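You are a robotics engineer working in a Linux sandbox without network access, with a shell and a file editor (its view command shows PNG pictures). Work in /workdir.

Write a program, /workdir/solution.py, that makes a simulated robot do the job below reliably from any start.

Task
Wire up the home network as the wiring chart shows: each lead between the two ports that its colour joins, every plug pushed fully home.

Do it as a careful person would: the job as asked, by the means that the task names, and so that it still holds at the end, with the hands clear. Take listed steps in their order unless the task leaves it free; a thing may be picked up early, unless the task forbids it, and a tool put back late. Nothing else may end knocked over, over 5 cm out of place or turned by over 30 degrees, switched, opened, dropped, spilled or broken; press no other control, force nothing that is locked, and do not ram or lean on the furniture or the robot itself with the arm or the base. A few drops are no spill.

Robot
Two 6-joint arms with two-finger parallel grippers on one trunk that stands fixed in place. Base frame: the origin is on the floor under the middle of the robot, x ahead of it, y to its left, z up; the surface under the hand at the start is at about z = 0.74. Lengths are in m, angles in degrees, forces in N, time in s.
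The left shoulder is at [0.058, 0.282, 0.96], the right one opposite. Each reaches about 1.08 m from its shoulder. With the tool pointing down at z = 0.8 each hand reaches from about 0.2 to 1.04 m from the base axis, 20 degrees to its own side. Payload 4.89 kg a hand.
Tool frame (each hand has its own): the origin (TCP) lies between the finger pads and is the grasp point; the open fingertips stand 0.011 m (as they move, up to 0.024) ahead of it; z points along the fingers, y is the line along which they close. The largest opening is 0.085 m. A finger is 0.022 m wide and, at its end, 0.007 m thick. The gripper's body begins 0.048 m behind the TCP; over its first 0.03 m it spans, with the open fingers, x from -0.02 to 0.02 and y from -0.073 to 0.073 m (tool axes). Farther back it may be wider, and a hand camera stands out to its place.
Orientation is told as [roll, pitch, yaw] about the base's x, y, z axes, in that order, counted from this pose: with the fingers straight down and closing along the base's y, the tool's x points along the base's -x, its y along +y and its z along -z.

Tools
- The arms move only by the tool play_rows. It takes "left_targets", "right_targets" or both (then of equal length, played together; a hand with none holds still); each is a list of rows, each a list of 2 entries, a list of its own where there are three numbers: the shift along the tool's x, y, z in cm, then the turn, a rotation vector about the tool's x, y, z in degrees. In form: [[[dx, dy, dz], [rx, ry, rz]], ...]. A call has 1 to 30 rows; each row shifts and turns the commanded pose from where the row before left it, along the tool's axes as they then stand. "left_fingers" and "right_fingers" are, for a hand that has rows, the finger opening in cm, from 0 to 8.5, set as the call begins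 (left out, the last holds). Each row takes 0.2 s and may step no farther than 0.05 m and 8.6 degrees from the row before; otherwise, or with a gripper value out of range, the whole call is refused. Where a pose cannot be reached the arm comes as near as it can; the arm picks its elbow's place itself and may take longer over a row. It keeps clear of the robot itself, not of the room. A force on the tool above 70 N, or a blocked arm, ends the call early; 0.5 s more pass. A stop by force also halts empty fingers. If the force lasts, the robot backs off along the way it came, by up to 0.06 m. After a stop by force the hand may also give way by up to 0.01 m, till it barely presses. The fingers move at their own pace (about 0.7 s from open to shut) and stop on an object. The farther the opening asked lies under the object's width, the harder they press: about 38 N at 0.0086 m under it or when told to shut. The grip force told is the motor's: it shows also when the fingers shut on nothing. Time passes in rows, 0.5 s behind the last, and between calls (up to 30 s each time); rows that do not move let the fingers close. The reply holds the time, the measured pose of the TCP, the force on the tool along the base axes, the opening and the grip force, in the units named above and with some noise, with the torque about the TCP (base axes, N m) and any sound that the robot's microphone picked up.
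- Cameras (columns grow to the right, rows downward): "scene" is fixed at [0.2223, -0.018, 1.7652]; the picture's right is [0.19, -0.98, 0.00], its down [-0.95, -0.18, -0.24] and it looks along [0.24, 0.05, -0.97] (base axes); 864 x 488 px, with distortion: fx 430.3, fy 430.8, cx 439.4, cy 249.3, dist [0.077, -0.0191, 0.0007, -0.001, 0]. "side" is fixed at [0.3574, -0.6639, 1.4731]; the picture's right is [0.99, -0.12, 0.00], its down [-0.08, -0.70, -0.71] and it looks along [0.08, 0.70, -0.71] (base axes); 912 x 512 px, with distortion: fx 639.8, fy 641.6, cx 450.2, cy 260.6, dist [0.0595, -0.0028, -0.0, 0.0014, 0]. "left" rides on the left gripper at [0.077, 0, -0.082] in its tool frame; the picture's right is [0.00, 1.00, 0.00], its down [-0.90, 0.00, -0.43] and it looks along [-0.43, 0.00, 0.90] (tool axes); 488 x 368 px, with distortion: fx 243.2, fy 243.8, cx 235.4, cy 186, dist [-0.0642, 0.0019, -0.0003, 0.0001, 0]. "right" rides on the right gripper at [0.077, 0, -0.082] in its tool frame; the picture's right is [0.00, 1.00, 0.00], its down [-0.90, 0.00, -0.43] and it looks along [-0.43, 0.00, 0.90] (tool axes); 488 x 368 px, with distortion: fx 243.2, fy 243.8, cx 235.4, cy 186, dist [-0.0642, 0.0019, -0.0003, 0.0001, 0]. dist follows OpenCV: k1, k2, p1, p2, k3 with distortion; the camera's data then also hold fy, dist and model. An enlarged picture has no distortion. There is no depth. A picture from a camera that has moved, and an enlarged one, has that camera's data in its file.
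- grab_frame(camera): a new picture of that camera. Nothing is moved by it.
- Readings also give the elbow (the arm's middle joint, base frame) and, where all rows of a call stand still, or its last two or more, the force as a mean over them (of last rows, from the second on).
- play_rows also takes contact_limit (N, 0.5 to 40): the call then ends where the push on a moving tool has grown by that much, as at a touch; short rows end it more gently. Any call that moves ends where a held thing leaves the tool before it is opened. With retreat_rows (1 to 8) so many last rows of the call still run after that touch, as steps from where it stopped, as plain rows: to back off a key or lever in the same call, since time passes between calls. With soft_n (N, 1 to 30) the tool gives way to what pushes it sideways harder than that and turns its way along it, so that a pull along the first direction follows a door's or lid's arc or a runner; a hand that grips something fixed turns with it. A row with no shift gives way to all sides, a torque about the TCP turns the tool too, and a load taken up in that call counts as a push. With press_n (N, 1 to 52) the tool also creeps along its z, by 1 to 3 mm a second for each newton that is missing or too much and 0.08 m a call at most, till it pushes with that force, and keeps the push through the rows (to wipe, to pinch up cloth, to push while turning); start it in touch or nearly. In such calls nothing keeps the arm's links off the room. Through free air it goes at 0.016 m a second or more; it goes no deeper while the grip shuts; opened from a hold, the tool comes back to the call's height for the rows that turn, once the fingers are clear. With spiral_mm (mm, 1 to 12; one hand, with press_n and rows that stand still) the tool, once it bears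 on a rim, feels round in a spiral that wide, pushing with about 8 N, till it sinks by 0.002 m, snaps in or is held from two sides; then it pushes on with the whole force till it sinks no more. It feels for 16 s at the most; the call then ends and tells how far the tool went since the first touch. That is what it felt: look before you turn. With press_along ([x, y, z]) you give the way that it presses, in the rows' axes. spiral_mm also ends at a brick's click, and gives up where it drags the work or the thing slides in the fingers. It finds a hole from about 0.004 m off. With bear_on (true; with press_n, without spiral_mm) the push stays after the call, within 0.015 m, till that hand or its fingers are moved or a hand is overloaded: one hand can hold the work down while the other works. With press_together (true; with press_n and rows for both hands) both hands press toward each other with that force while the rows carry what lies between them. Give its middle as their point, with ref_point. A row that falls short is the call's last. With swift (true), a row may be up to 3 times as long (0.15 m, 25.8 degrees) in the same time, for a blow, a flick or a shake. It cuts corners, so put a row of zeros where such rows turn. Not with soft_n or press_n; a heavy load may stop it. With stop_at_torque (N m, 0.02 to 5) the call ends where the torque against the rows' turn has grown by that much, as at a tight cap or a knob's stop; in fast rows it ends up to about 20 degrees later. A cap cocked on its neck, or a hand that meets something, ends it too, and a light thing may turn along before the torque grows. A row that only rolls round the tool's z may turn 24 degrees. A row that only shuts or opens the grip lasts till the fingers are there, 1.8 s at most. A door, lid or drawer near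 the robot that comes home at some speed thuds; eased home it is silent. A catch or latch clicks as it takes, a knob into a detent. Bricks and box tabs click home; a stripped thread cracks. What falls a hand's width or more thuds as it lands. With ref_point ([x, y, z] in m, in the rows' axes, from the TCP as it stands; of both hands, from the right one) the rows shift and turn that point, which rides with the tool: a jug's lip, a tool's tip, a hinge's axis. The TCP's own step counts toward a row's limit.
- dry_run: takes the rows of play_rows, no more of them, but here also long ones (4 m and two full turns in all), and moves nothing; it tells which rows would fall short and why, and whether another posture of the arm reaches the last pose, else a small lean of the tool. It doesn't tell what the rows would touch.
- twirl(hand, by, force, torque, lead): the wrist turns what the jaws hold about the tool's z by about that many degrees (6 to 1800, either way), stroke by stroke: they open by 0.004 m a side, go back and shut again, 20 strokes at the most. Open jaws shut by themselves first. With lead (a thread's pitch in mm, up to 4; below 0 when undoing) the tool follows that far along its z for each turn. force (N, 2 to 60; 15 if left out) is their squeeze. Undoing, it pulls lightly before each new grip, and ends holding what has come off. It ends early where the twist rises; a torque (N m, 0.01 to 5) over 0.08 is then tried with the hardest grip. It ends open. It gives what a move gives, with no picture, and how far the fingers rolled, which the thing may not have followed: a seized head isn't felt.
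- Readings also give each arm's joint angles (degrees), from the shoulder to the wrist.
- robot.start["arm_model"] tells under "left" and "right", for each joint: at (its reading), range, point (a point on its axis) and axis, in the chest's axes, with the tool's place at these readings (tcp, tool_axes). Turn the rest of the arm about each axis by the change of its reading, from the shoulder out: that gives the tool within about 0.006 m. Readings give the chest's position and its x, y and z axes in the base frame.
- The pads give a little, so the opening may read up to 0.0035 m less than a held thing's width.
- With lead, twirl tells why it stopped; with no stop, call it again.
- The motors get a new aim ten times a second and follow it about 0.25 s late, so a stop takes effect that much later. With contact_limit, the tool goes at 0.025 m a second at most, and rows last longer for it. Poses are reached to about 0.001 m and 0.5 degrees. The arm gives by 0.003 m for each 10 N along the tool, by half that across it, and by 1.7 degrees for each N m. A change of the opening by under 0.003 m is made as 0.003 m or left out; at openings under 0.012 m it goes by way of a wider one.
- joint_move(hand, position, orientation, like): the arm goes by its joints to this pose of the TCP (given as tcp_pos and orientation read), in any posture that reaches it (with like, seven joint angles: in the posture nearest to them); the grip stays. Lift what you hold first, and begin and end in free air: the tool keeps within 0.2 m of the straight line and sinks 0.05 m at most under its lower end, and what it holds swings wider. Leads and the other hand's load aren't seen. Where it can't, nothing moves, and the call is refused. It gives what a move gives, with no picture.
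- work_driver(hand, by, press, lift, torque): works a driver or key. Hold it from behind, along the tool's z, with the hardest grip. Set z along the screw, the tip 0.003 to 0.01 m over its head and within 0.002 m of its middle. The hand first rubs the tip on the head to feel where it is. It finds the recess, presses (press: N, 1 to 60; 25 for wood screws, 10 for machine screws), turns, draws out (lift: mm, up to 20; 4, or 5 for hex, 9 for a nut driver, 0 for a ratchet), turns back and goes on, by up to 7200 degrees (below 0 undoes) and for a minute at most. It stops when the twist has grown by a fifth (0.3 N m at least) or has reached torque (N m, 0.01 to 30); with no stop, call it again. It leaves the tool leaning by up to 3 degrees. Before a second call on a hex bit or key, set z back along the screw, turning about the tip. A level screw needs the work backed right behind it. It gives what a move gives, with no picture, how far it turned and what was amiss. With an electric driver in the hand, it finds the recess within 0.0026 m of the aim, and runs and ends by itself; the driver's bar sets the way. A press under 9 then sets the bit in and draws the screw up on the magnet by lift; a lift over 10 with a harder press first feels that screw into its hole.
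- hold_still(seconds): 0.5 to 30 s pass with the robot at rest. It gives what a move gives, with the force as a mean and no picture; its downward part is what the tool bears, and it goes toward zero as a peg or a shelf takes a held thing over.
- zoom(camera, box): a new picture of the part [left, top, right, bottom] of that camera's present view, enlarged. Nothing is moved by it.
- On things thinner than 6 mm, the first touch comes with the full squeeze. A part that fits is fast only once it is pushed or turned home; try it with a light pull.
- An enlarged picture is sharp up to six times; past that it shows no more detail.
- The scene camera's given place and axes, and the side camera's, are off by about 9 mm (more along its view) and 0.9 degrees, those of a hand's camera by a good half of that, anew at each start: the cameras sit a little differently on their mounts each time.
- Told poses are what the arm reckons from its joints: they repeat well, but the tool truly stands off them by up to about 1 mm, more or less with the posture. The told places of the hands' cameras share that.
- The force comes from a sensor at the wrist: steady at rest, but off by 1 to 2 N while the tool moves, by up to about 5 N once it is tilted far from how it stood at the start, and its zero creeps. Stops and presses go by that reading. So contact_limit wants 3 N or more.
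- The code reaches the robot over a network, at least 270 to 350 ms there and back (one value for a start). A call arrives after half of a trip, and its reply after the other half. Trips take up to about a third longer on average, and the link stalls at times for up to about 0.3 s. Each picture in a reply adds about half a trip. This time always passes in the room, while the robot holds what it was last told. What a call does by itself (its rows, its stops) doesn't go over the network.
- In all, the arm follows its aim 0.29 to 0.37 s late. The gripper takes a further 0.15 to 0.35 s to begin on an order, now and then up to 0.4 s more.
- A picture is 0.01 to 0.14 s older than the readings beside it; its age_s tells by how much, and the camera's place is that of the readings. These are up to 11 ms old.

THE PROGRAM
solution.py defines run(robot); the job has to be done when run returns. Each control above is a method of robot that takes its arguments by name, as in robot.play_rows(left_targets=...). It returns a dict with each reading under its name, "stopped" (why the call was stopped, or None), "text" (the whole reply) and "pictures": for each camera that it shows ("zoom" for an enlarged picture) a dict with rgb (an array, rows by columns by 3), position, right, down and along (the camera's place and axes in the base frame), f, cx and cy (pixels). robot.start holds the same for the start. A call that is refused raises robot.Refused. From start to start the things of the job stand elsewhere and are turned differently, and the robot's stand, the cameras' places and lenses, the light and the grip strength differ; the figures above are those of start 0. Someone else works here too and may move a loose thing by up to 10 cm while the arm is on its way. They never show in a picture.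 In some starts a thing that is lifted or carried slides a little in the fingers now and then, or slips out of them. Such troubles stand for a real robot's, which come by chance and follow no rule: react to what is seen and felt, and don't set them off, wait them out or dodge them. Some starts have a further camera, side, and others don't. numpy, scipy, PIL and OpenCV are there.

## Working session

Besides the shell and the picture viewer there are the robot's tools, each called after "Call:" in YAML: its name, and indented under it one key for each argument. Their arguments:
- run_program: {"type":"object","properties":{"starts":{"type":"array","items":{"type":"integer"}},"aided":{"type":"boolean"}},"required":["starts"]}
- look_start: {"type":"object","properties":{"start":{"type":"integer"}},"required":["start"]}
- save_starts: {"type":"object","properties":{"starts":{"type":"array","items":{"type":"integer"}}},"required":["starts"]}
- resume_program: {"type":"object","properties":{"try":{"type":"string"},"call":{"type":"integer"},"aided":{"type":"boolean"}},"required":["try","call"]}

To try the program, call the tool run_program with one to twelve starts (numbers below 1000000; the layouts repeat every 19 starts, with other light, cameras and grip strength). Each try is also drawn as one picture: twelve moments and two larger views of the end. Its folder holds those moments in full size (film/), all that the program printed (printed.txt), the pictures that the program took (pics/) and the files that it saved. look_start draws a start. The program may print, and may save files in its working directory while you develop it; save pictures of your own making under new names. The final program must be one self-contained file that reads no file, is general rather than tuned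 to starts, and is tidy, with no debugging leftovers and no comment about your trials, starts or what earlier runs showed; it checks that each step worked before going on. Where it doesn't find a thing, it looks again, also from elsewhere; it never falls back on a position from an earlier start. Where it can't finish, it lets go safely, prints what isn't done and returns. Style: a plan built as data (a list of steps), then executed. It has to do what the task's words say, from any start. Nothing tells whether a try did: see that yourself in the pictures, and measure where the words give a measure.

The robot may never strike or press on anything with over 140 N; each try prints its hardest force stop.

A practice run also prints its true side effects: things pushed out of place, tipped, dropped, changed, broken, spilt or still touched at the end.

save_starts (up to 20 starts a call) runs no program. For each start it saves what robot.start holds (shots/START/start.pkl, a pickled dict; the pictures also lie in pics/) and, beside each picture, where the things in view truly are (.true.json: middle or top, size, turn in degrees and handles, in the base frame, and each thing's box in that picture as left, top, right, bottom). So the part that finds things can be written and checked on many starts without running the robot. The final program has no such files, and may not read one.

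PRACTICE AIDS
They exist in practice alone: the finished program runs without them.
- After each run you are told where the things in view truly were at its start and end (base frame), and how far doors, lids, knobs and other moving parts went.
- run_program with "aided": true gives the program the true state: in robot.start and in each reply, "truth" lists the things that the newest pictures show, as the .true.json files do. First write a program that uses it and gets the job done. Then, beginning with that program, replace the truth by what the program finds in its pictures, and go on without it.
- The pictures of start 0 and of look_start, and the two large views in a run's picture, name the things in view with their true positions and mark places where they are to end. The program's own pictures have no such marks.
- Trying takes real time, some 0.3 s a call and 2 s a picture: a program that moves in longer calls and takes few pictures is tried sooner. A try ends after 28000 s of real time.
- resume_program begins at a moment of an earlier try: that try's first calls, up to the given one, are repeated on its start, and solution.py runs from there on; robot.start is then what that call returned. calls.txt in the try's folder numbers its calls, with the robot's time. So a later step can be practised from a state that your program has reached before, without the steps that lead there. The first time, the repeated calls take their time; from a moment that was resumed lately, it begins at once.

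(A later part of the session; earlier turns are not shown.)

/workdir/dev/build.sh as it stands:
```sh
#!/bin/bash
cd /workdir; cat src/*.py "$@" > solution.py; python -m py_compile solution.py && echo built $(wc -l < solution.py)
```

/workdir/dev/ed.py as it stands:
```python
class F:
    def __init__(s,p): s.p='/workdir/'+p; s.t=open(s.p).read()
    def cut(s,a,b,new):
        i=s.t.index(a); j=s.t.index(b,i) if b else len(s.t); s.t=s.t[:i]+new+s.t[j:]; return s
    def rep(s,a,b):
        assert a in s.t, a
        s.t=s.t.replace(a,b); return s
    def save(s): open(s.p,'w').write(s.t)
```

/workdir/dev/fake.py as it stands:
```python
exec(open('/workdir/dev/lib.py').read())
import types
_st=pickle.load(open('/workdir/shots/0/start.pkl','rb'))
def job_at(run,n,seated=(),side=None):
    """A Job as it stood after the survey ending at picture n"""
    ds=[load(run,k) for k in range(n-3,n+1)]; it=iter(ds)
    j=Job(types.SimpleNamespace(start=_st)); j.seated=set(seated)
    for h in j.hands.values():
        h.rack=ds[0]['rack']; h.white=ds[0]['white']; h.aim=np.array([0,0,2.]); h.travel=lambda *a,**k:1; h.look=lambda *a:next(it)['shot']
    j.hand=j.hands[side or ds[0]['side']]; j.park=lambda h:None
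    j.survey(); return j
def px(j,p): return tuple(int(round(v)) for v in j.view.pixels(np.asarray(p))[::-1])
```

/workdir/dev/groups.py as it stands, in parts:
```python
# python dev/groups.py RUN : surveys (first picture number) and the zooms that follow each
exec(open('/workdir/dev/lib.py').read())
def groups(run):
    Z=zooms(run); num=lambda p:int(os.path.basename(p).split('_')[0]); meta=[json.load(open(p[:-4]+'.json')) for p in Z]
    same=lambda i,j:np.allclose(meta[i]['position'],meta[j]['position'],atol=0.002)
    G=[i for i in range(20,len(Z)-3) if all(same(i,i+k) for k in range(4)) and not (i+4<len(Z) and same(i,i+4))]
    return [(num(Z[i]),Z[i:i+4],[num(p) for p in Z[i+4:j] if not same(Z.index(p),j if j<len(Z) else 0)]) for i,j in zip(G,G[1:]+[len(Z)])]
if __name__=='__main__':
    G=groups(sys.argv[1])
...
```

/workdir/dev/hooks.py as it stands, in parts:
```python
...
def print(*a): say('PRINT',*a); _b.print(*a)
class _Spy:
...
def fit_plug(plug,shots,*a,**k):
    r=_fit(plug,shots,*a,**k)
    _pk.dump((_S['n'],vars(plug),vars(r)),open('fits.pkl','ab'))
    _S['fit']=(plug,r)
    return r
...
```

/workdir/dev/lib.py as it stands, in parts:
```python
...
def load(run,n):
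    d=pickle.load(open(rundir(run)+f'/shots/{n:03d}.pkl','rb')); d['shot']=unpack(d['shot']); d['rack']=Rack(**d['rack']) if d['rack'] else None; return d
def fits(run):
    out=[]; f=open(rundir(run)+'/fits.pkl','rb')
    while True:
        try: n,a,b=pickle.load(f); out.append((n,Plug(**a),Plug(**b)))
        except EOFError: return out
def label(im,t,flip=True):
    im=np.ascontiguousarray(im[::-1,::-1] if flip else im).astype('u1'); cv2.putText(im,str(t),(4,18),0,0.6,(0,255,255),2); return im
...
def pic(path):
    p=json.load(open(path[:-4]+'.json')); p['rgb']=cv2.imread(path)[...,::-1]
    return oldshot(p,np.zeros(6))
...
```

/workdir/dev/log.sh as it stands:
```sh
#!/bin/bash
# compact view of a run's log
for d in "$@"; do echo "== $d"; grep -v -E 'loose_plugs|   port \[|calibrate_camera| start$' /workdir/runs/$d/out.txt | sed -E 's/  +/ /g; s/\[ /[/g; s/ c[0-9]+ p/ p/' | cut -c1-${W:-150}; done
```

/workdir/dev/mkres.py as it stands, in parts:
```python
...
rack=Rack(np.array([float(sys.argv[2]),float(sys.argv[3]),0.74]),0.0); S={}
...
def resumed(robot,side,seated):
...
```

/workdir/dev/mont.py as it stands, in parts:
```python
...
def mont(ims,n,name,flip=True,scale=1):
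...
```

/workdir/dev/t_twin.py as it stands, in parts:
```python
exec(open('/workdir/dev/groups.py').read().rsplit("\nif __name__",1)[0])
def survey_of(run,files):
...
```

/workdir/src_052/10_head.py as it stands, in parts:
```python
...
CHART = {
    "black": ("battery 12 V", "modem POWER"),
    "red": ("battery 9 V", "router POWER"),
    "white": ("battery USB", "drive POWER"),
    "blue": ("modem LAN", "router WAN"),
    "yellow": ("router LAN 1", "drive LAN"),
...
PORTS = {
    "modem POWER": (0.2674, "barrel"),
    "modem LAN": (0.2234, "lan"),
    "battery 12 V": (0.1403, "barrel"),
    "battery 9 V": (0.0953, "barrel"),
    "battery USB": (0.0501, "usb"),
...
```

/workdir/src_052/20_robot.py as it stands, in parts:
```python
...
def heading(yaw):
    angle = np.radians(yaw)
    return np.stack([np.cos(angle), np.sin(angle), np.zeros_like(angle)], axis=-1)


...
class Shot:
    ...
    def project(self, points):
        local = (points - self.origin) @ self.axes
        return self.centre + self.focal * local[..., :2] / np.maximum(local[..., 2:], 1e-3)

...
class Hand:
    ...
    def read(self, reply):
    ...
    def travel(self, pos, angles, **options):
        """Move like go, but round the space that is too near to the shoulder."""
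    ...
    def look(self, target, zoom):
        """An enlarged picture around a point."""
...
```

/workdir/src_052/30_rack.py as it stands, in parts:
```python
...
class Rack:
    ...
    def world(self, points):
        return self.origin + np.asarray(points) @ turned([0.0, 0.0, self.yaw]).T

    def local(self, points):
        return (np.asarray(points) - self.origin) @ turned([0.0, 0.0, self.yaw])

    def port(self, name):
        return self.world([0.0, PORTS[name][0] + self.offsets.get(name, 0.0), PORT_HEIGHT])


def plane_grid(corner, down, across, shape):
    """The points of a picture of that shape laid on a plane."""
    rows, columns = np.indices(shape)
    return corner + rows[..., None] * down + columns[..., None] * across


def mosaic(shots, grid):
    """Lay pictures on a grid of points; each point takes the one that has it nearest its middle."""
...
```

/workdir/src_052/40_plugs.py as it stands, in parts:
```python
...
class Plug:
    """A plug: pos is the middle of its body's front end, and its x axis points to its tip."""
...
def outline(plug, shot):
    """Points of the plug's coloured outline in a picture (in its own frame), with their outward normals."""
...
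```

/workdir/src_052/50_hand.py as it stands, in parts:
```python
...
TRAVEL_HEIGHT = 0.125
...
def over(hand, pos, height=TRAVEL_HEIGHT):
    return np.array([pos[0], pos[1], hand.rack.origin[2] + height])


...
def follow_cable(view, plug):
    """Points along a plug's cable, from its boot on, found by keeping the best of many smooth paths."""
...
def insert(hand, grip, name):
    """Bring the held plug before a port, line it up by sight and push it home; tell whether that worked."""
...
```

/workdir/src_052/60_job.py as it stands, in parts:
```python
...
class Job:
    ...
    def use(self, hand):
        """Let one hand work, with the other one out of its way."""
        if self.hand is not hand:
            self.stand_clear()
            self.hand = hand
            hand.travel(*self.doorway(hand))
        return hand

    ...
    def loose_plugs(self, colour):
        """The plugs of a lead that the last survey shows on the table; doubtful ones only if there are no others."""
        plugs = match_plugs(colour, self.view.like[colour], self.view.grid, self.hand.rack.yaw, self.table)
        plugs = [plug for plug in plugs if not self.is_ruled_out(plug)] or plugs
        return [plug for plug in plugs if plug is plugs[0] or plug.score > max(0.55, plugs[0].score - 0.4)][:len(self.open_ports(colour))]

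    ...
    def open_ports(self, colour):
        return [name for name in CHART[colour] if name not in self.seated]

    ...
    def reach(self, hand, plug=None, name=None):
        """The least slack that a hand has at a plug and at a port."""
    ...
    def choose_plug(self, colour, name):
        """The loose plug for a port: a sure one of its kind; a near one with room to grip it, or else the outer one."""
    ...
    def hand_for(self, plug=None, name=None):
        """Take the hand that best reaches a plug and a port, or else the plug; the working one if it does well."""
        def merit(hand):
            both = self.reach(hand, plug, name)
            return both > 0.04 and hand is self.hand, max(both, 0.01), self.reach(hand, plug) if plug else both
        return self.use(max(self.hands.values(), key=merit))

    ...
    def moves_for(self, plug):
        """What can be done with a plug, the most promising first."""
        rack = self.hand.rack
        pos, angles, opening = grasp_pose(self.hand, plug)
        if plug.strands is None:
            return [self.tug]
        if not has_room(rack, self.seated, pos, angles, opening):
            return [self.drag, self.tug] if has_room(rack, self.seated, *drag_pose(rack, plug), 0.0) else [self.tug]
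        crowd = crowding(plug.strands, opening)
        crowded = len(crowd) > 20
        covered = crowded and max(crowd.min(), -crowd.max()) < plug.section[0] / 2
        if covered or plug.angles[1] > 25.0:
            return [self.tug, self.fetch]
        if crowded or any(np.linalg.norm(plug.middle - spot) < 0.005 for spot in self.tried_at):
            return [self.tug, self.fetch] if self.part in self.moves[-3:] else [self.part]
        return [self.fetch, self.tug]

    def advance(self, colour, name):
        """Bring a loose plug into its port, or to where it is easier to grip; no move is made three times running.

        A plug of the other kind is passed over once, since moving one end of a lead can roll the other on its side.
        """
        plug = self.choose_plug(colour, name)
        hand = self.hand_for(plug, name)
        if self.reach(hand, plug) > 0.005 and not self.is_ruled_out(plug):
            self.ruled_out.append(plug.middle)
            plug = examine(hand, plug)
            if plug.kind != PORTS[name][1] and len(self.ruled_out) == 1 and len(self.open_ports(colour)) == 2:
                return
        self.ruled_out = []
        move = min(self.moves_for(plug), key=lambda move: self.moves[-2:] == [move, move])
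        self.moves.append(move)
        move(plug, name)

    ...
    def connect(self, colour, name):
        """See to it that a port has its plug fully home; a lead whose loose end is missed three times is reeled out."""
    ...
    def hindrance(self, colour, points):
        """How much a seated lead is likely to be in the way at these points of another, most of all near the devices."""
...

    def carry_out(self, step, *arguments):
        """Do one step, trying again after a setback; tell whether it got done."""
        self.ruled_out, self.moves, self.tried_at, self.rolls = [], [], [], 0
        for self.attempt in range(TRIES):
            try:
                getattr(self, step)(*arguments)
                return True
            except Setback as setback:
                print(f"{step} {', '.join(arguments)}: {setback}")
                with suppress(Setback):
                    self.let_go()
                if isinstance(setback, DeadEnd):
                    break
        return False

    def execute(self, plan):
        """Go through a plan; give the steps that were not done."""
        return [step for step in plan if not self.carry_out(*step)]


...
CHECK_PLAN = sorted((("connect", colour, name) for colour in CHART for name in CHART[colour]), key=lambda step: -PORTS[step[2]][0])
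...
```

View /workdir/view/show.png

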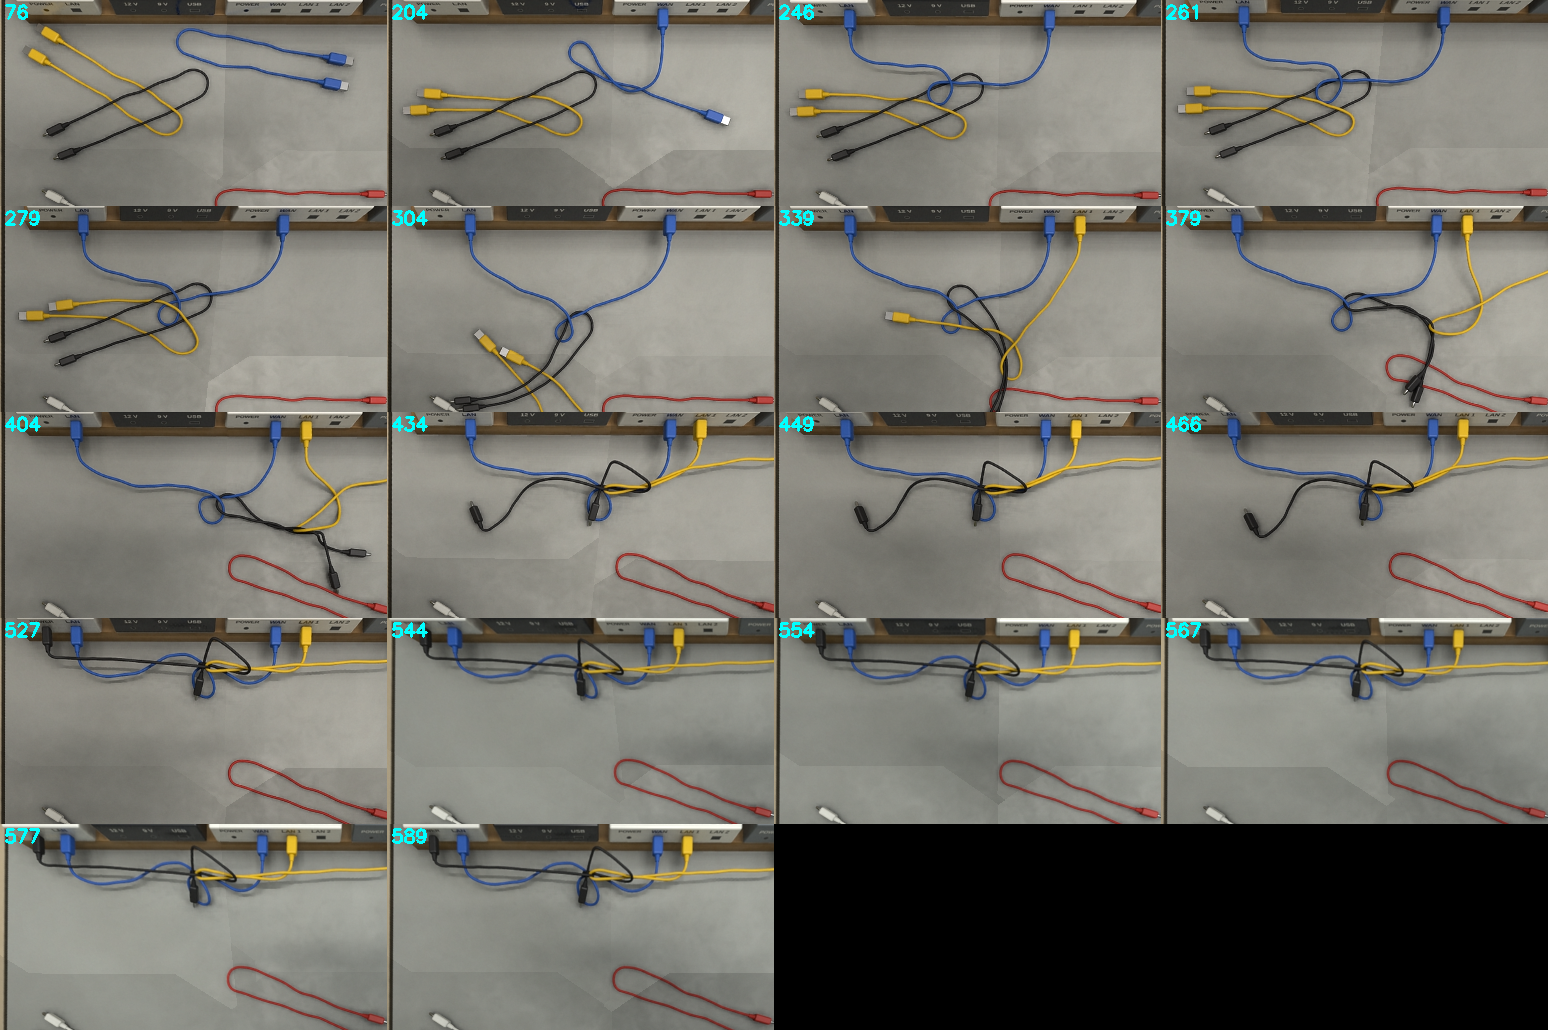

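```bash
cd /workdir && cat dev/t_order2.py | head -40; ls runs | grep -E "^(031|045|046|052)_" | tr '\n' ' '
```

```text
exec(open('/workdir/dev/fake.py').read())
runs='011/0 012/1 009/2 014/3 012/4 014/5 014/6 012/7 014/8 010/9 014/10 014/11 014/12 014/13 014/14 014/15 014/16 014/17'.split()
if not os.path.exists('/workdir/dev/ends.pkl'):
    D={}
    for run in runs:
        j=job_at(run,24); r=j.hand.rack
        D[run]={c:[r.local(np.r_[[p.middle],follow_cable(j.view,p)[:40:5]]) for p in j.loose_plugs(c)] for c in CHART}
    pickle.dump(D,open('/workdir/dev/ends.pkl','wb'))
D=pickle.load(open('/workdir/dev/ends.pkl','rb'))
def hind(colour,start,pts,swing,soft):
    ports=np.array([[0,PORTS[n][0],0] for n in CHART[colour]]); middle=ports.mean(0); out=np.array([-1.,0,0])
    sag=math.sqrt(LEAD_LENGTH**2-np.sum((ports[0]-ports[1])**2))/2
    corners=np.r_[ports,ports+0.08*out,[middle+(sag+0.02)*out,middle+swing*sag*heading(bearing(start-middle))]]
    pts=np.r_[[pts[0]]*3,pts]
    hull=cv2.convexHull(np.float32(corners[:,:2])); ins=np.array([cv2.pointPolygonTest(hull,tuple(p[:2]),True) for p in pts]); d=pts[:,0]
    cov=ramp(ins,-0.04,0.02)
    return np.mean(cov+ramp(d,-0.12,-0.03)*(0.5+2.5*ramp(ins,-soft,0.0))+0.1*d)
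for run in runs:
    line=run
    for swing,soft in ((1,0.04),(0,0.04),(0,0.1),(0.5,0.1)):
        E=D[run]; costs={(a,b):sum(hind(a,E[a][0][0],e,swing,soft) for e in E[b]) for a,b in permutations(CHART,2)}
        o=min(permutations(CHART),key=lambda o:sum(costs[p] for p in combinations(o,2)))
        line+=' | '+''.join({'black':'K'}.get(c,c[0].upper()) for c in o)+f" {costs['yellow','blue']:.1f}/{costs['blue','yellow']:.1f}"
    print(line,[(c[:3],[(int(-e[0][0]*1000),int(e[0][1]*1000)) for e in E[c]]) for c in ('yellow','blue','black')])
031_start112 031_start61 031_start62 031_start63 031_start64 031_start65 031_start66 031_start67 031_start69 031_start72 031_start77 031_start78 045_start108 045_start131 045_start71 045_start73 045_start75 045_start76 045_start79 045_start83 045_start85 045_start87 045_start96 045_start97 046_start102 046_start104 046_start115 046_start150 046_start80 046_start81 046_start82 046_start84 046_start86 046_start88 046_start91 046_start94 052_start100 052_start101 052_start103 052_start105 052_start107 052_start110 052_start113 052_start121 052_start123 052_start134 052_start169 052_start99 
```

```bash
cd /workdir && cat dev/fake.py | head -30; cat > dev/t_lay.py <<'E'
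exec(open('/workdir/dev/lib.py').read())
src=open('/workdir/dev/groups.py').read().split("if __name__")[0].split('\n',2)[2]; exec(src)
runs={}
for d in sorted(glob.glob('/workdir/runs/04[56]_*')+glob.glob('/workdir/runs/052_*')):
    r=os.path.basename(d).replace('_start','/'); runs[int(r.split('/')[1])%19]=r
ims=[]
for k in sorted(runs):
    n,Z,_=groups(runs[k])[0]; S=[pic(p) for p in Z]; x=S[0].origin[0]+0.27; y=S[0].origin[1]-0.04; cell=0.0025
    g=plane_grid(np.array([x+0.03,y+0.42,0.747]),np.array([-cell,0,0]),np.array([0,-cell,0]),(int(0.42/cell),int(0.78/cell)))
    ims.append(label(np.clip(mosaic(S,g)[0]*1.2,0,255),k,False))
mont(ims,5,'/workdir/view/show.png',False); print(runs)
E
python dev/t_lay.py
```

```text
exec(open('/workdir/dev/lib.py').read())
import types
_st=pickle.load(open('/workdir/shots/0/start.pkl','rb'))
def job_at(run,n,seated=(),side=None):
    """A Job as it stood after the survey ending at picture n"""
    ds=[load(run,k) for k in range(n-3,n+1)]; it=iter(ds)
    j=Job(types.SimpleNamespace(start=_st)); j.seated=set(seated)
    for h in j.hands.values():
        h.rack=ds[0]['rack']; h.white=ds[0]['white']; h.aim=np.array([0,0,2.]); h.travel=lambda *a,**k:1; h.look=lambda *a:next(it)['shot']
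    j.hand=j.hands[side or ds[0]['side']]; j.park=lambda h:None
    j.survey(); return j
def px(j,p): return tuple(int(round(v)) for v in j.view.pixels(np.asarray(p))[::-1])
{13: '045/108', 17: '052/169', 14: '045/71', 16: '045/73', 18: '052/113', 0: '045/76', 3: '045/79', 7: '052/121', 9: '052/123', 11: '045/87', 1: '052/134', 2: '045/97', 4: '052/99', 5: '052/100', 6: '052/101', 8: '052/103', 10: '052/105', 12: '052/107', 15: '052/110'}
```

View /workdir/view/show.png

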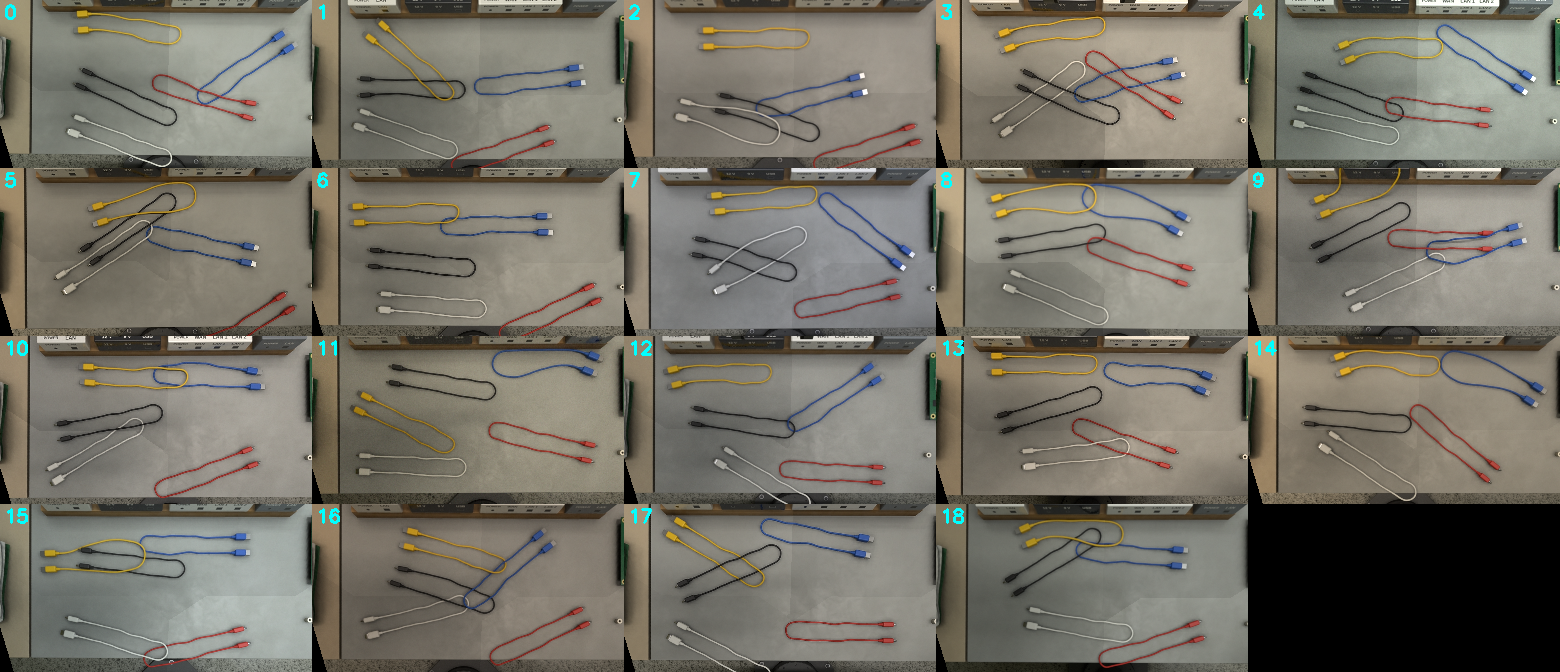

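```bash
cd /workdir && cat > dev/t_x.py <<'E'
exec(open('/workdir/dev/lib.py').read())
src=open('/workdir/dev/groups.py').read().split("if __name__")[0].split('\n',2)[2]; exec(src)
ims=[]
for run,c in (('052/134',(0.485,0.09)),('046/115',(0.485,0.09)),('052/169',(0.485,0.14)),('046/150',(0.485,0.14)),('045/131',(0.485,0.14))):
    n,Z,_=groups(run)[0]; S=[pic(p) for p in Z]; cell=0.0005
    g=plane_grid(np.array([c[0]+0.075,c[1]+0.075,0.747]),np.array([-cell,0,0]),np.array([0,-cell,0]),(300,300))
    ims.append(label(np.clip(mosaic(S,g)[0]*1.3,0,255),run,False))
mont(ims,5,'/workdir/view/show.png',False)
E
python dev/t_x.py
```

```text
(no output)
```

View /workdir/view/show.png

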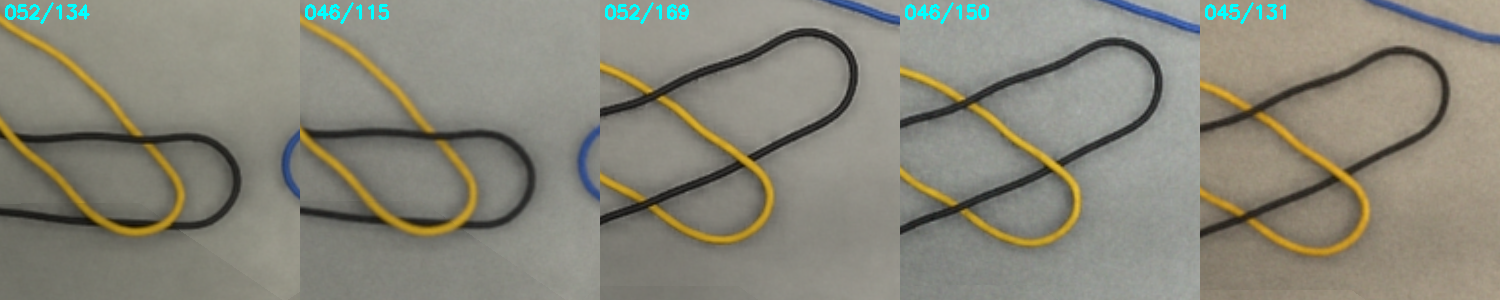

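```bash
cd /workdir && cat dev/mkres.py; cat dev/exp6.py; python - <<'E'
import sys; sys.path.insert(0,'dev')
from ed import F
f=F('src/60_job.py')
f.cut('''    def advance(self, colour, name):''','''        hand = self.hand_for(plug, name)
        if self.reach(hand, plug) > 0.005''','''    def advance(self, colour, name):
        """Bring a loose plug into a port, or to where it is easier to grip; no move is made three times running.

        Of two like ports the nearer is filled first, so that a hooked lead's other end is not drawn into the hook.
        A plug of the other kind is passed over once, since moving one end of a lead can roll the other on its side.
        """
        plug = self.choose_plug(colour, name)
        alike = [port for port in self.open_ports(colour) if PORTS[port][1] == PORTS[name][1]]
        name = min(alike, key=lambda port: np.linalg.norm(self.hand.rack.port(port) - plug.pos))
''')
f.save()
E
grep -n "def connect" -A14 src/60_job.py; for r in 052_start169; do grep -n "" runs/$r/calls.txt | sed -n '320,345p' | tr '\n' ';' | cut -c1-900; done; ls runs/052_start169/pics | sort -n | sed -n '1,3p'
```

```text
# python dev/mkres.py 022/45  -> dev/state_022_45.py with the calibration of that run; prints the call before each survey
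exec(open('/workdir/dev/lib.py').read())
run=sys.argv[1]; Z=zooms(run); num=lambda p:int(os.path.basename(p).split('_')[0])
calls=[l.split() for l in open(rundir(run)+'/calls.txt')]; zc=[int(c[0]) for c in calls if c[-1]=='zoom']
assert len(zc)==len(Z),(len(zc),len(Z))
st=pickle.load(open('/workdir/shots/45/start.pkl','rb'))
rack=Rack(np.array([float(sys.argv[2]),float(sys.argv[3]),0.74]),0.0); S={}
for side,k in (('right',2),('left',11)):
    mount,r,n=calibrate([pic(p) for p in Z[k:k+8]],rack); w=np.median(pic(Z[k+8]).rgb.reshape(-1,3),axis=0); w/=w.mean()
    lens=json.load(open(rundir(run)+f'/pics/000_{side}.json'))
    S[side]=dict(mount=mount.tolist(),origin=r.origin.tolist(),yaw=r.yaw,offsets={k:float(v) for k,v in r.offsets.items()},white=w.tolist(),lens={k:lens[k] for k in ('f','cx','cy','dist')},point=[list(map(float,st['arm_model'][side]['point'][0]))])
    print(side,r.origin,n)
open(f"/workdir/dev/state_{run.replace('/','_')}.py",'w').write('\nSTATE='+repr(S)+'''
def resumed(robot,side,seated):
    class P:
        start={**robot.start,'arm_model':{s:{'point':STATE[s]['point']} for s in STATE},'chest position':[0,0,0.96],
               'pictures':{s:{**STATE[s]['lens'],'rgb':np.zeros((368,488,3))} for s in STATE}}
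        def __getattr__(s,k): return getattr(robot,k)
    job=Job(P())
    for s,h in job.hands.items():
        d=STATE[s]; h.mount=np.array(d['mount']); h.white=np.array(d['white']); h.rack=Rack(np.array(d['origin']),d['yaw'],d['offsets'])
    job.hand=max(job.hands.values(),key=lambda h:h.pos[0]); job.seated=set(seated); job.pushed_at=set(seated)
    return job
''')
meta=[json.load(open(p[:-4]+'.json')) for p in Z]
print([(num(Z[i]),zc[i]-1,'L' if meta[i]['position'][1]>rack.origin[1] else 'R') for i in range(2,len(Z)-3) if all(np.allclose(meta[i]['position'],meta[i+k]['position'],atol=0.002) for k in range(4)) and not np.allclose(meta[i]['position'],meta[i-1]['position'],atol=0.002)])

def run(robot):
    job=resumed(_Spy(robot),'left',['router LAN 1','drive LAN','router WAN','modem LAN'])
    try: print(job.execute([("connect","black","modem POWER"),("connect","black","battery 12 V")]))
    except SystemError: print('limit')
    print(sorted(job.seated))
LIMIT=2200
369:    def connect(self, colour, name):
370-        """See to it that a port has its plug fully home; a lead whose loose end is missed three times is reeled out."""
371-        while not (name in self.pushed_at and self.secure(colour, name)):
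372-            if len(self.moves) >= MOVES:
373-                raise DeadEnd("the plug is not in yet")
374-            ends = self.seated.intersection(CHART[colour])
375-            if ends and len(self.ruled_out) > 2:
376-                self.ruled_out = []
377-                self.reel(colour, ends.pop())
378-            self.advance(colour, name)
379-
380-    def let_go(self):
381-        """Set down what the working hand holds, away from the devices, and lift the hand clear."""
382-        hand = self.hand
383-        if hand is not None and hand.rack is not None:
320:320 854.2 s play_rows;321:321 854.6 s zoom;322:322 862.5 s play_rows;323:323 866.0 s play_rows;324:324 866.4 s zoom;325:325 867.0 s zoom;326:326 867.8 s zoom;327:327 868.3 s zoom;328:328 879.6 s play_rows;329:329 880.1 s zoom;330:330 880.7 s zoom;331:331 881.2 s zoom;332:332 881.8 s zoom;333:333 888.6 s play_rows;334:334 889.0 s zoom;335:335 890.8 s play_rows;336:336 891.2 s zoom;337:337 898.8 s play_rows;338:338 899.2 s zoom;339:339 901.1 s play_rows;340:340 901.5 s zoom;341:341 903.0 s play_rows;342:342 907.8 s play_rows;343:343 909.8 s play_rows;344:344 912.3 s play_rows;345:345 914.8 s play_rows;
000_left.json
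000_left.png
000_right.json
```

```bash
cd /workdir && cp src_052/60_job.py src/60_job.py && python - <<'E'
import sys; sys.path.insert(0,'dev')
from ed import F
f=F('src/60_job.py')
f.rep('''    def let_go(self):''','''    def connect_next(self, colour):
        """Connect one of a lead's open ports: one that was begun, or that for a USB plug, or else the nearer one.

        Taking a hooked lead to the farther port first would draw its other end into the hook.
        """
        rack, plugs = self.hand.rack, self.loose_plugs(colour)
        start = plugs[0].pos if plugs else rack.origin

        def rank(name):
            return name not in self.pushed_at, PORTS[name][1] != "usb", np.linalg.norm(rack.port(name) - start)
        if self.open_ports(colour):
            self.connect(colour, min(self.open_ports(colour), key=rank))

    def let_go(self):''')
f.cut('''        rack = self.hand.rack
        plugs = {colour: self.loose_plugs(colour) for colour in CHART}''','''
    def carry_out''','''        ends = {colour: [np.r_[[plug.middle] * 4, follow_cable(self.view, plug)[:40:5]] for plug in self.loose_plugs(colour)]
                for colour in CHART}
        costs = {(first, later): sum(self.hindrance(first, end) for end in ends[later]) for first, later in permutations(CHART, 2)}
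        order = min(permutations(CHART), key=lambda order: sum(costs[pair] for pair in combinations(order, 2)))
        return [(step, colour) for colour in order for step in ("clear_ports", "connect_next", "connect_next")]
''')
f.save()
E
cat > dev/exp8.py <<'E'

def run(robot):
    job=resumed(_Spy(robot),'left',SEATED)
    try: print(job.execute([("clear_ports","black"),("connect_next","black"),("connect_next","black")]))
    except SystemError: print('limit')
    print(sorted(job.seated))
LIMIT=2000
E
echo "SEATED=['router LAN 1','drive LAN','router WAN','modem LAN']" > /tmp/s_4.py; echo "SEATED=['router LAN 1','drive LAN']" > /tmp/s_2.py
python dev/mkres.py 052/169 0.608 0.06 | cut -c1-420; python dev/mkres.py 046/115 0.658 0.01 | cut -c1-420;  python dev/mkres.py 046/150 0.608 0.06 | cut -c1-420
```

```text
right [0.6061 0.0602 0.7397] 45
left [0.6084 0.0582 0.7402] 44
[(69, 52, 'L'), (99, 75, 'L'), (121, 93, 'L'), (142, 110, 'L'), (162, 127, 'L'), (204, 165, 'L'), (240, 198, 'L'), (261, 217, 'L'), (279, 234, 'L'), (304, 257, 'L'), (339, 290, 'L'), (373, 323, 'L'), (404, 352, 'L'), (434, 380, 'L'), (449, 395, 'R'), (466, 411, 'R'), (527, 470, 'L'), (544, 486, 'R'), (554, 496, 'L'), (567, 508, 'R'), (577, 518, 'R'), (589, 530, 'L'), (607, 547, 'R'), (619, 559, 'R'), (630, 569, 'L'),
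right [0.658  0.0092 0.7399] 48
left [0.658  0.0098 0.7408] 43
[(69, 52, 'L'), (102, 78, 'L'), (141, 111, 'L'), (167, 132, 'R'), (194, 156, 'R'), (224, 182, 'R'), (246, 202, 'R'), (282, 235, 'R'), (326, 277, 'L'), (337, 287, 'L'), (348, 297, 'R'), (365, 313, 'R'), (382, 329, 'R'), (395, 342, 'L'), (412, 358, 'L'), (429, 374, 'L'), (443, 387, 'L'), (460, 403, 'L'), (476, 419, 'L'), (490, 432, 'R'), (508, 449, 'L'), (525, 465, 'L'), (541, 481, 'L'), (558, 497, 'L'), (575, 513, 'L'
right [0.6073 0.0594 0.7396] 44
left [0.608  0.0608 0.7405] 48
[(69, 52, 'L'), (99, 75, 'L'), (121, 93, 'L'), (142, 110, 'L'), (162, 127, 'L'), (203, 165, 'L'), (240, 198, 'L'), (264, 220, 'L'), (286, 241, 'L'), (322, 274, 'L'), (340, 291, 'L'), (374, 323, 'L'), (395, 343, 'L'), (430, 376, 'L'), (453, 398, 'L'), (475, 419, 'L'), (487, 431, 'L'), (498, 441, 'R'), (520, 462, 'R'), (530, 472, 'L'), (547, 488, 'L'), (557, 498, 'R'), (577, 517, 'R'), (587, 527, 'L'), (598, 537, 'L'),
```

```bash
cd /workdir && dev/build.sh dev/hooks.py dev/state_052_169.py /tmp/s_4.py dev/exp8.py
```

```text
built 1829
```

Call:
resume_program:
  try: "052_start169"
  call: 323

```text
start 169: the program ran to its end; ended at 1486 s after 235 calls; force stops 0; side effects: none; picture: runs/053_start169/film.png
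truly, at the start (base frame, m): black lead middle [0.477, 0.194, 0.744]; black plug middle [0.402, 0.313, 0.746], turned 21.0 degrees; black plug middle [0.44, 0.33, 0.746], turned 26.0 degrees; red lead middle [0.322, -0.034, 0.742]; red plug middle [0.3, -0.174, 0.746], turned 180.0 degrees; red plug middle [0.34, -0.175, 0.746], turned 180.0 degrees; white lead middle [0.252, 0.217, 0.739]; white plug middle [0.299, 0.35, 0.745], turned -28.0 degrees; white plug middle [0.334, 0.332, 0.746], turned -28.0 degrees; blue lead middle [0.561, 0.028, 0.742]; blue plug middle [0.513, -0.107, 0.746], turned 169.0 degrees; blue plug middle [0.552, -0.114, 0.746], turned 169.0 degrees; yellow lead middle [0.5, 0.228, 0.743]; yellow plug middle [0.555, 0.359, 0.746], turned -30.0 degrees; yellow plug middle [0.589, 0.339, 0.746], turned -31.0 degrees; folded red t-shirt middle [0.444, 0.561, 0.792], turned -90.0 degrees
truly, at the end (base frame, m): black lead middle [0.487, 0.26, 0.766]; black plug middle [0.595, 0.2, 0.786], turned -91.0 degrees; black plug middle [0.595, 0.327, 0.786], turned -90.0 degrees; red lead middle [0.378, -0.054, 0.742]; red plug middle [0.302, -0.176, 0.746], turned 155.0 degrees; red plug middle [0.339, -0.186, 0.746], turned 148.0 degrees; white lead middle [0.251, 0.218, 0.739]; white plug middle [0.299, 0.35, 0.745], turned -28.0 degrees; white plug middle [0.333, 0.332, 0.746], turned -32.0 degrees; blue lead middle [0.524, 0.117, 0.765]; blue plug middle [0.596, 0.283, 0.786], turned -88.0 degrees; blue plug middle [0.596, -0.007, 0.786], turned -91.0 degrees; yellow lead middle [0.506, -0.087, 0.76]; yellow plug middle [0.596, -0.052, 0.786], turned -90.0 degrees; yellow plug middle [0.596, -0.211, 0.786], turned -92.0 degrees; folded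 red t-shirt middle [0.444, 0.561, 0.792], turned -90.0 degrees
connect_next black: no loose plug where one seemed to lie
connect_next black: no loose plug where one seemed to lie
[]
['battery 12 V', 'drive LAN', 'modem LAN', 'modem POWER', 'router LAN 1', 'router WAN']
```

```bash
cd /workdir && W=130 dev/log.sh 053_start169 | grep -v "stop at\|measure_grip\|push dy\|locate_cable\|cable width\|moves \[" | tail -40; dev/build.sh dev/hooks.py dev/state_046_115.py /tmp/s_2.py dev/exp8.py
```

```text
== 053_start169
[868 p4] next_to_clear black -> (None 0.0920) 
[911 p10] examine right -> <black barrel [363.8 19.7 751.9] [-11.7 3. 139.4] s0.67> no truth
[956 p12] tug right black <hold [423. -10.] away -5 len 0.068> [0.441 -0.121 0.782] [0. 0. -61.269] -> None 
[978 p18] examine right <black barrel [461.1 -61.8 746.7] [0. 0. -90.] s0.76> SETBACK no loose plug where one seemed to lie
[978 p18] PRINT connect_next black: no loose plug where one seemed to lie
[1010 p24] examine right -> <black barrel [365.8 -91.1 745.7] [-4.8 -0. -166.6] s0.69> no truth
[1047 p26] tug right black <hold [417. -79.] away 1 len 0.053> [0.477 -0.126 0.782] [0. 0. -17.223] -> None 
[1085 p32] examine left -> <black barrel [446.5 -143.9 746.2] [-4.6 -0. -143.9] s0.98> no truth
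[1089 p32] drift [3.1 1.5 1.9]
[1112 p32] slide left [0.446 -0.144 0.776] [0. 0. -143.92] [-0.03 -0.039 0. ] -> None 
[1136 p38] examine left <black barrel [506.3 -106.7 747.2] [0. 0. 29.9] s0.73> SETBACK no loose plug where one seemed to lie
[1136 p38] PRINT connect_next black: no loose plug where one seemed to lie
[1168 p44] examine left -> <black barrel [433.7 -115.9 747.5] [0.2 7.7 181.5] s0.80> no truth
[1208 p46] tug left black <hold [505. -75.] away 105 len 0.113> [0.487 0.088 0.782] [0. 0. -104.626] -> None 
[1230 p52] examine left -> <black barrel [450.2 -39.5 746.2] [-2.7 -0. -120.1] s0.89> no truth
[1266 p54] tug left black <hold [498. 20.] away 61 len 0.078> [0.486 0.115 0.782] [0. 0. -103.19] -> None 
[1288 p60] examine left -> <black barrel [502. 6.2 747.9] [1.1 9.4 -82.5] s0.91> no truth
[1302 p61] pick left -> <grip [14.04 -0. -23.16] p10.2 roll0> w 0.012 z 28.3 s0.92 no truth
[1343 p62] insert left battery 12 V -> True 
[1345 p63] plug_in_port left black battery 12 V -> <black barrel [597.1 198.8 786.2] [0. -0. 0.] s0.77> gap -1.8
[1368 p69] examine left -> <black barrel [474.5 42.3 746.2] [-23.7 -0. -111.4] s0.90> no truth
[1381 p70] pick left -> <grip [16.01 0. -19.14] p0.1 roll0> w 0.0164 z 25.2 s0.65 no truth
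[1403 p70] put_down left [0.481 0.034 0.766] [0. -0.088 -111.397] -> None 
[1427 p76] examine left -> <black barrel [481.6 34.5 749.9] [-18.1 4.9 -112.6] s0.94> no truth
[1440 p77] pick left -> <grip [14.59 -0. -20.39] p5.3 roll0> w 0.012 z 28.9 s0.93 no truth
[1483 p78] insert left modem POWER -> True 
[1486 p79] plug_in_port left black modem POWER -> <black barrel [595.5 326.3 786.2] [0. 0.1 -0.3] s0.74> gap -0.1
[1486 p79] PRINT []
[1486 p79] PRINT ['battery 12 V', 'drive LAN', 'modem LAN', 'modem POWER', 'router LAN 1', 'router WAN']
built 1829
```

Call:
resume_program:
  try: "046_start115"
  call: 182

```text
start 115: the program ran to its end; ended at 693 s after 90 calls; force stops 0; side effects: none; picture: runs/054_start115/film.png
truly, at the start (base frame, m): black lead middle [0.48, 0.158, 0.743]; black plug middle [0.463, 0.298, 0.746], turned 4.0 degrees; black plug middle [0.504, 0.297, 0.746], turned -2.0 degrees; red lead middle [0.312, -0.026, 0.742]; red plug middle [0.339, -0.165, 0.746], turned -161.0 degrees; red plug middle [0.377, -0.151, 0.746], turned -161.0 degrees; white lead middle [0.353, 0.173, 0.742]; white plug middle [0.382, 0.311, 0.745], turned -20.0 degrees; white plug middle [0.419, 0.298, 0.746], turned -20.0 degrees; blue lead middle [0.494, -0.092, 0.742]; blue plug middle [0.49, -0.235, 0.746], turned -173.0 degrees; blue plug middle [0.529, -0.23, 0.746], turned -173.0 degrees; yellow lead middle [0.53, 0.161, 0.744]; yellow plug middle [0.606, 0.284, 0.746], turned -37.0 degrees; yellow plug middle [0.639, 0.251, 0.746], turned -43.0 degrees; folded red t-shirt middle [0.494, 0.511, 0.792], turned -90.0 degrees
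truly, at the end (base frame, m): black lead middle [0.567, 0.141, 0.771]; black plug middle [0.645, 0.277, 0.786], turned 175.0 degrees; black plug middle [0.645, 0.15, 0.786], turned 127.0 degrees; red lead middle [0.312, -0.026, 0.742]; red plug middle [0.339, -0.165, 0.746], turned -161.0 degrees; red plug middle [0.377, -0.151, 0.746], turned -161.0 degrees; white lead middle [0.353, 0.173, 0.742]; white plug middle [0.382, 0.311, 0.745], turned -20.0 degrees; white plug middle [0.419, 0.298, 0.746], turned -20.0 degrees; blue lead middle [0.494, -0.092, 0.742]; blue plug middle [0.49, -0.235, 0.746], turned -173.0 degrees; blue plug middle [0.529, -0.23, 0.746], turned -173.0 degrees; yellow lead middle [0.562, 0.066, 0.775]; yellow plug middle [0.646, -0.102, 0.786], turned -91.0 degrees; yellow plug middle [0.63, 0.223, 0.749], turned -159.0 degrees; folded red t-shirt middle [0.494, 0.511, 0.792], turned -90.0 degrees
[]
['battery 12 V', 'drive LAN', 'modem POWER', 'router LAN 1']
```

Call:
resume_program:
  try: "046_start115"
  call: 235

```text
start 115: the program ran to its end; ended at 831 s after 90 calls; force stops 0; side effects: none; picture: runs/055_start115/film.png
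truly, at the start (base frame, m): black lead middle [0.48, 0.158, 0.743]; black plug middle [0.463, 0.298, 0.746], turned 4.0 degrees; black plug middle [0.504, 0.297, 0.746], turned -2.0 degrees; red lead middle [0.312, -0.026, 0.742]; red plug middle [0.339, -0.165, 0.746], turned -161.0 degrees; red plug middle [0.377, -0.151, 0.746], turned -161.0 degrees; white lead middle [0.353, 0.173, 0.742]; white plug middle [0.382, 0.311, 0.745], turned -20.0 degrees; white plug middle [0.419, 0.298, 0.746], turned -20.0 degrees; blue lead middle [0.494, -0.092, 0.742]; blue plug middle [0.49, -0.235, 0.746], turned -173.0 degrees; blue plug middle [0.529, -0.23, 0.746], turned -173.0 degrees; yellow lead middle [0.53, 0.161, 0.744]; yellow plug middle [0.606, 0.284, 0.746], turned -37.0 degrees; yellow plug middle [0.639, 0.251, 0.746], turned -43.0 degrees; folded red t-shirt middle [0.494, 0.511, 0.792], turned -90.0 degrees
truly, at the end (base frame, m): black lead middle [0.594, 0.118, 0.782]; black plug middle [0.645, 0.277, 0.786], turned 91.0 degrees; black plug middle [0.645, 0.15, 0.786], turned 91.0 degrees; red lead middle [0.312, -0.026, 0.742]; red plug middle [0.339, -0.165, 0.746], turned -161.0 degrees; red plug middle [0.377, -0.151, 0.746], turned -161.0 degrees; white lead middle [0.353, 0.173, 0.742]; white plug middle [0.382, 0.311, 0.745], turned -20.0 degrees; white plug middle [0.419, 0.298, 0.746], turned -20.0 degrees; blue lead middle [0.494, -0.092, 0.742]; blue plug middle [0.49, -0.235, 0.746], turned -173.0 degrees; blue plug middle [0.529, -0.23, 0.746], turned -173.0 degrees; yellow lead middle [0.587, -0.102, 0.784]; yellow plug middle [0.646, -0.101, 0.786], turned -92.0 degrees; yellow plug middle [0.646, -0.262, 0.786], turned 90.0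 degrees; folded red t-shirt middle [0.494, 0.511, 0.792], turned -90.0 degrees
[]
['battery 12 V', 'drive LAN', 'modem POWER', 'router LAN 1']
```

```bash
cd /workdir && W=130 dev/log.sh 055_start115 | grep -v "stop at\|measure_grip\|push dy\|locate_cable\|cable width\|moves \[" | tail -24; tail -3 runs/052_start169/calls.txt; tail -2 runs/052_start110/calls.txt
```

```text
== 055_start115
[617 p4] next_to_clear black -> (None 0.0920) 
[643 p10] examine right -> <black barrel [524.6 131.1 745.9] [-2.5 0. 104.3] s0.67> no truth
[668 p10] slide right [0.525 0.131 0.776] [0. 0. 104.328] [0.002 0.049 0. ] -> None 
[691 p16] examine right -> <black barrel [530.9 131.6 745.9] [-2.3 0. 103.3] s0.73> no truth
[703 p17] pick right -> <grip [14.83 -0. -19.08] p0.6 roll0> w 0.0119 z 24.7 s0.98 no truth
[739 p18] insert right battery 12 V -> True 
[741 p19] plug_in_port right black battery 12 V -> <black barrel [646.3 149.8 785.9] [0. -0.1 -0.2] s0.63> gap -1.5
[777 p25] examine left -> <black barrel [531.9 92.1 746.8] [-2.7 -0. 139.9] s0.59> no truth
[790 p26] pick left -> <grip [14.49 -0. -19.77] p0.5 roll0> w 0.0119 z 25.5 s0.61 no truth
[829 p27] insert left modem POWER -> True 
[830 p28] plug_in_port left black modem POWER -> <black barrel [645.3 277. 786.8] [-0. 0. 0.5] s0.59> gap -0.4
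[830 p28] PRINT []
[830 p28] PRINT ['battery 12 V', 'drive LAN', 'modem POWER', 'router LAN 1']
1280 3314.0 s play_rows
1281 3317.3 s play_rows
1282 3320.6 s play_rows
964 2214.3 s play_rows
965 2217.4 s play_rows
```

```bash
cd /workdir && cat > dev/exp9.py <<'E'

def run(robot):
    job=resumed(_Spy(robot),'left',[]); job.hand=None
    hand=job.use(job.hands['left']); rack=hand.rack
    hand.travel(rack.world([-0.17,0.2,0.3]),[0,0,rack.yaw])
    for _,colour,name in CHECK_PLAN[:8]:
        home = Plug(colour, PORTS[name][1], rack.port(name) - 0.001 * heading(rack.yaw), np.array([0.0, 0.0, rack.yaw]))
        out=[]
        for ahead in (-0.015,0.025,0.055):
            hand.travel(over(hand, home.world([ahead, 0.0, 0.0]), TRAVEL_HEIGHT + 0.02), home.angles, fingers=0.03, settle=1, contact_limit=6.0)
            fit = fit_plug(home, [hand.look(home.middle, 4.0)], hand.white, [0.004, 0.001, 0.0002, 1.0, 1.5, 2.0])
            out.append(f"{-1000*rack.local(fit.pos)[0]:+.2f}/{fit.score:.2f}")
        print(name,*out)
LIMIT=9000
E
dev/build.sh dev/hooks.py dev/state_052_169.py dev/exp9.py
```

```text
built 1835
```

Call:
resume_program:
  try: "052_start169"
  call: 1282

```text
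start 169: the program ran to its end; ended at 3440 s after 50 calls; force stops 0; side effects: none; picture: runs/056_start169/film.png
truly, at the start (base frame, m): black lead middle [0.477, 0.194, 0.744]; black plug middle [0.402, 0.313, 0.746], turned 21.0 degrees; black plug middle [0.44, 0.33, 0.746], turned 26.0 degrees; red lead middle [0.322, -0.034, 0.742]; red plug middle [0.3, -0.174, 0.746], turned 180.0 degrees; red plug middle [0.34, -0.175, 0.746], turned 180.0 degrees; white lead middle [0.252, 0.217, 0.739]; white plug middle [0.299, 0.35, 0.745], turned -28.0 degrees; white plug middle [0.334, 0.332, 0.746], turned -28.0 degrees; blue lead middle [0.561, 0.028, 0.742]; blue plug middle [0.513, -0.107, 0.746], turned 169.0 degrees; blue plug middle [0.552, -0.114, 0.746], turned 169.0 degrees; yellow lead middle [0.5, 0.228, 0.743]; yellow plug middle [0.555, 0.359, 0.746], turned -30.0 degrees; yellow plug middle [0.589, 0.339, 0.746], turned -31.0 degrees; folded red t-shirt middle [0.444, 0.561, 0.792], turned -90.0 degrees
truly, at the end (base frame, m): black lead middle [0.564, 0.175, 0.78]; black plug middle [0.594, 0.326, 0.786], turned -97.0 degrees; black plug middle [0.593, 0.201, 0.787], turned -91.0 degrees; red lead middle [0.572, 0.154, 0.794]; red plug middle [0.594, 0.155, 0.787], turned -89.0 degrees; red plug middle [0.595, 0.036, 0.786], turned -92.0 degrees; white lead middle [0.532, -0.039, 0.766]; white plug middle [0.594, 0.11, 0.786], turned -88.0 degrees; white plug middle [0.595, -0.17, 0.786], turned -90.0 degrees; blue lead middle [0.551, 0.122, 0.765]; blue plug middle [0.596, 0.283, 0.785], turned -89.0 degrees; blue plug middle [0.596, -0.008, 0.786], turned -89.0 degrees; yellow lead middle [0.553, -0.034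, 0.783]; yellow plug middle [0.596, -0.052, 0.786], turned -90.0 degrees; yellow plug middle [0.596, -0.211, 0.786], turned -92.0 degrees; wiring chart middle [0.839, 0.065, 0.948], turned -90.0 degrees
modem POWER +0.12/0.78 +0.35/0.79 +0.01/0.87
modem LAN +0.40/0.88 +0.06/0.95 +0.34/0.99
battery 12 V +0.67/0.68 +0.78/0.71 +1.26/0.78
battery 9 V +0.24/0.70 +0.06/0.78 +0.25/0.81
battery USB -0.24/0.90 +0.12/0.94 +0.54/0.99
router POWER +0.04/1.00 -0.14/1.00 +0.10/1.00
router WAN -0.08/0.86 -0.12/0.98 +0.19/0.99
router LAN 1 -0.42/0.91 +0.16/1.00 +0.40/0.99
```

```bash
cd /workdir && cat > dev/t_steep.py <<'E'
exec(open('/workdir/dev/lib.py').read())
ims=[]
for a in sys.argv[1:]:
    run,ns=a.split(':'); F={n:b for n,_,b in fits(run)}
    for n in map(int,ns.split(',')):
        d=load(run,n); s=d['shot']; f=F[n]; K=1.6; c=s.project(f.middle)
        big=replace(s,rgb=cv2.resize(np.clip(255*(s.rgb/255)**0.6,0,255),None,fx=K,fy=K,interpolation=cv2.INTER_CUBIC).clip(0,255),focal=s.focal*K,centre=(s.centre+0.5)*K-0.5)
        im=big.rgb.astype('u1').copy()
        for u,v in big.project(f.world(outline(f,big)[0])): cv2.circle(im,(int(round(u*8)),int(round(v*8))),5,(0,255,0),-1,cv2.LINE_AA,3)
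        im=cv2.getRectSubPix(im,(190,340),tuple(map(float,c*K)))
        ims.append(label(im,f"{n} {-1000*d['rack'].local(f.pos)[0]:.1f}"))
mont(ims,8,'/workdir/view/show.png',False,1.0)
E
python dev/t_steep.py 056/169:3,6,7,9,12,15,18,24; python dev/mkres.py 052/110 0.708 0.06 | cut -c1-80;  dev/build.sh dev/hooks.py dev/state_052_110.py dev/exp9.py
```

```text
right [0.7085 0.0606 0.7401] 45
left [0.7067 0.0599 0.7399] 47
[(69, 52, 'L'), (97, 74, 'L'), (118, 91, 'L'), (161, 129, 'L'), (198, 162, 'L'),
built 1835
```

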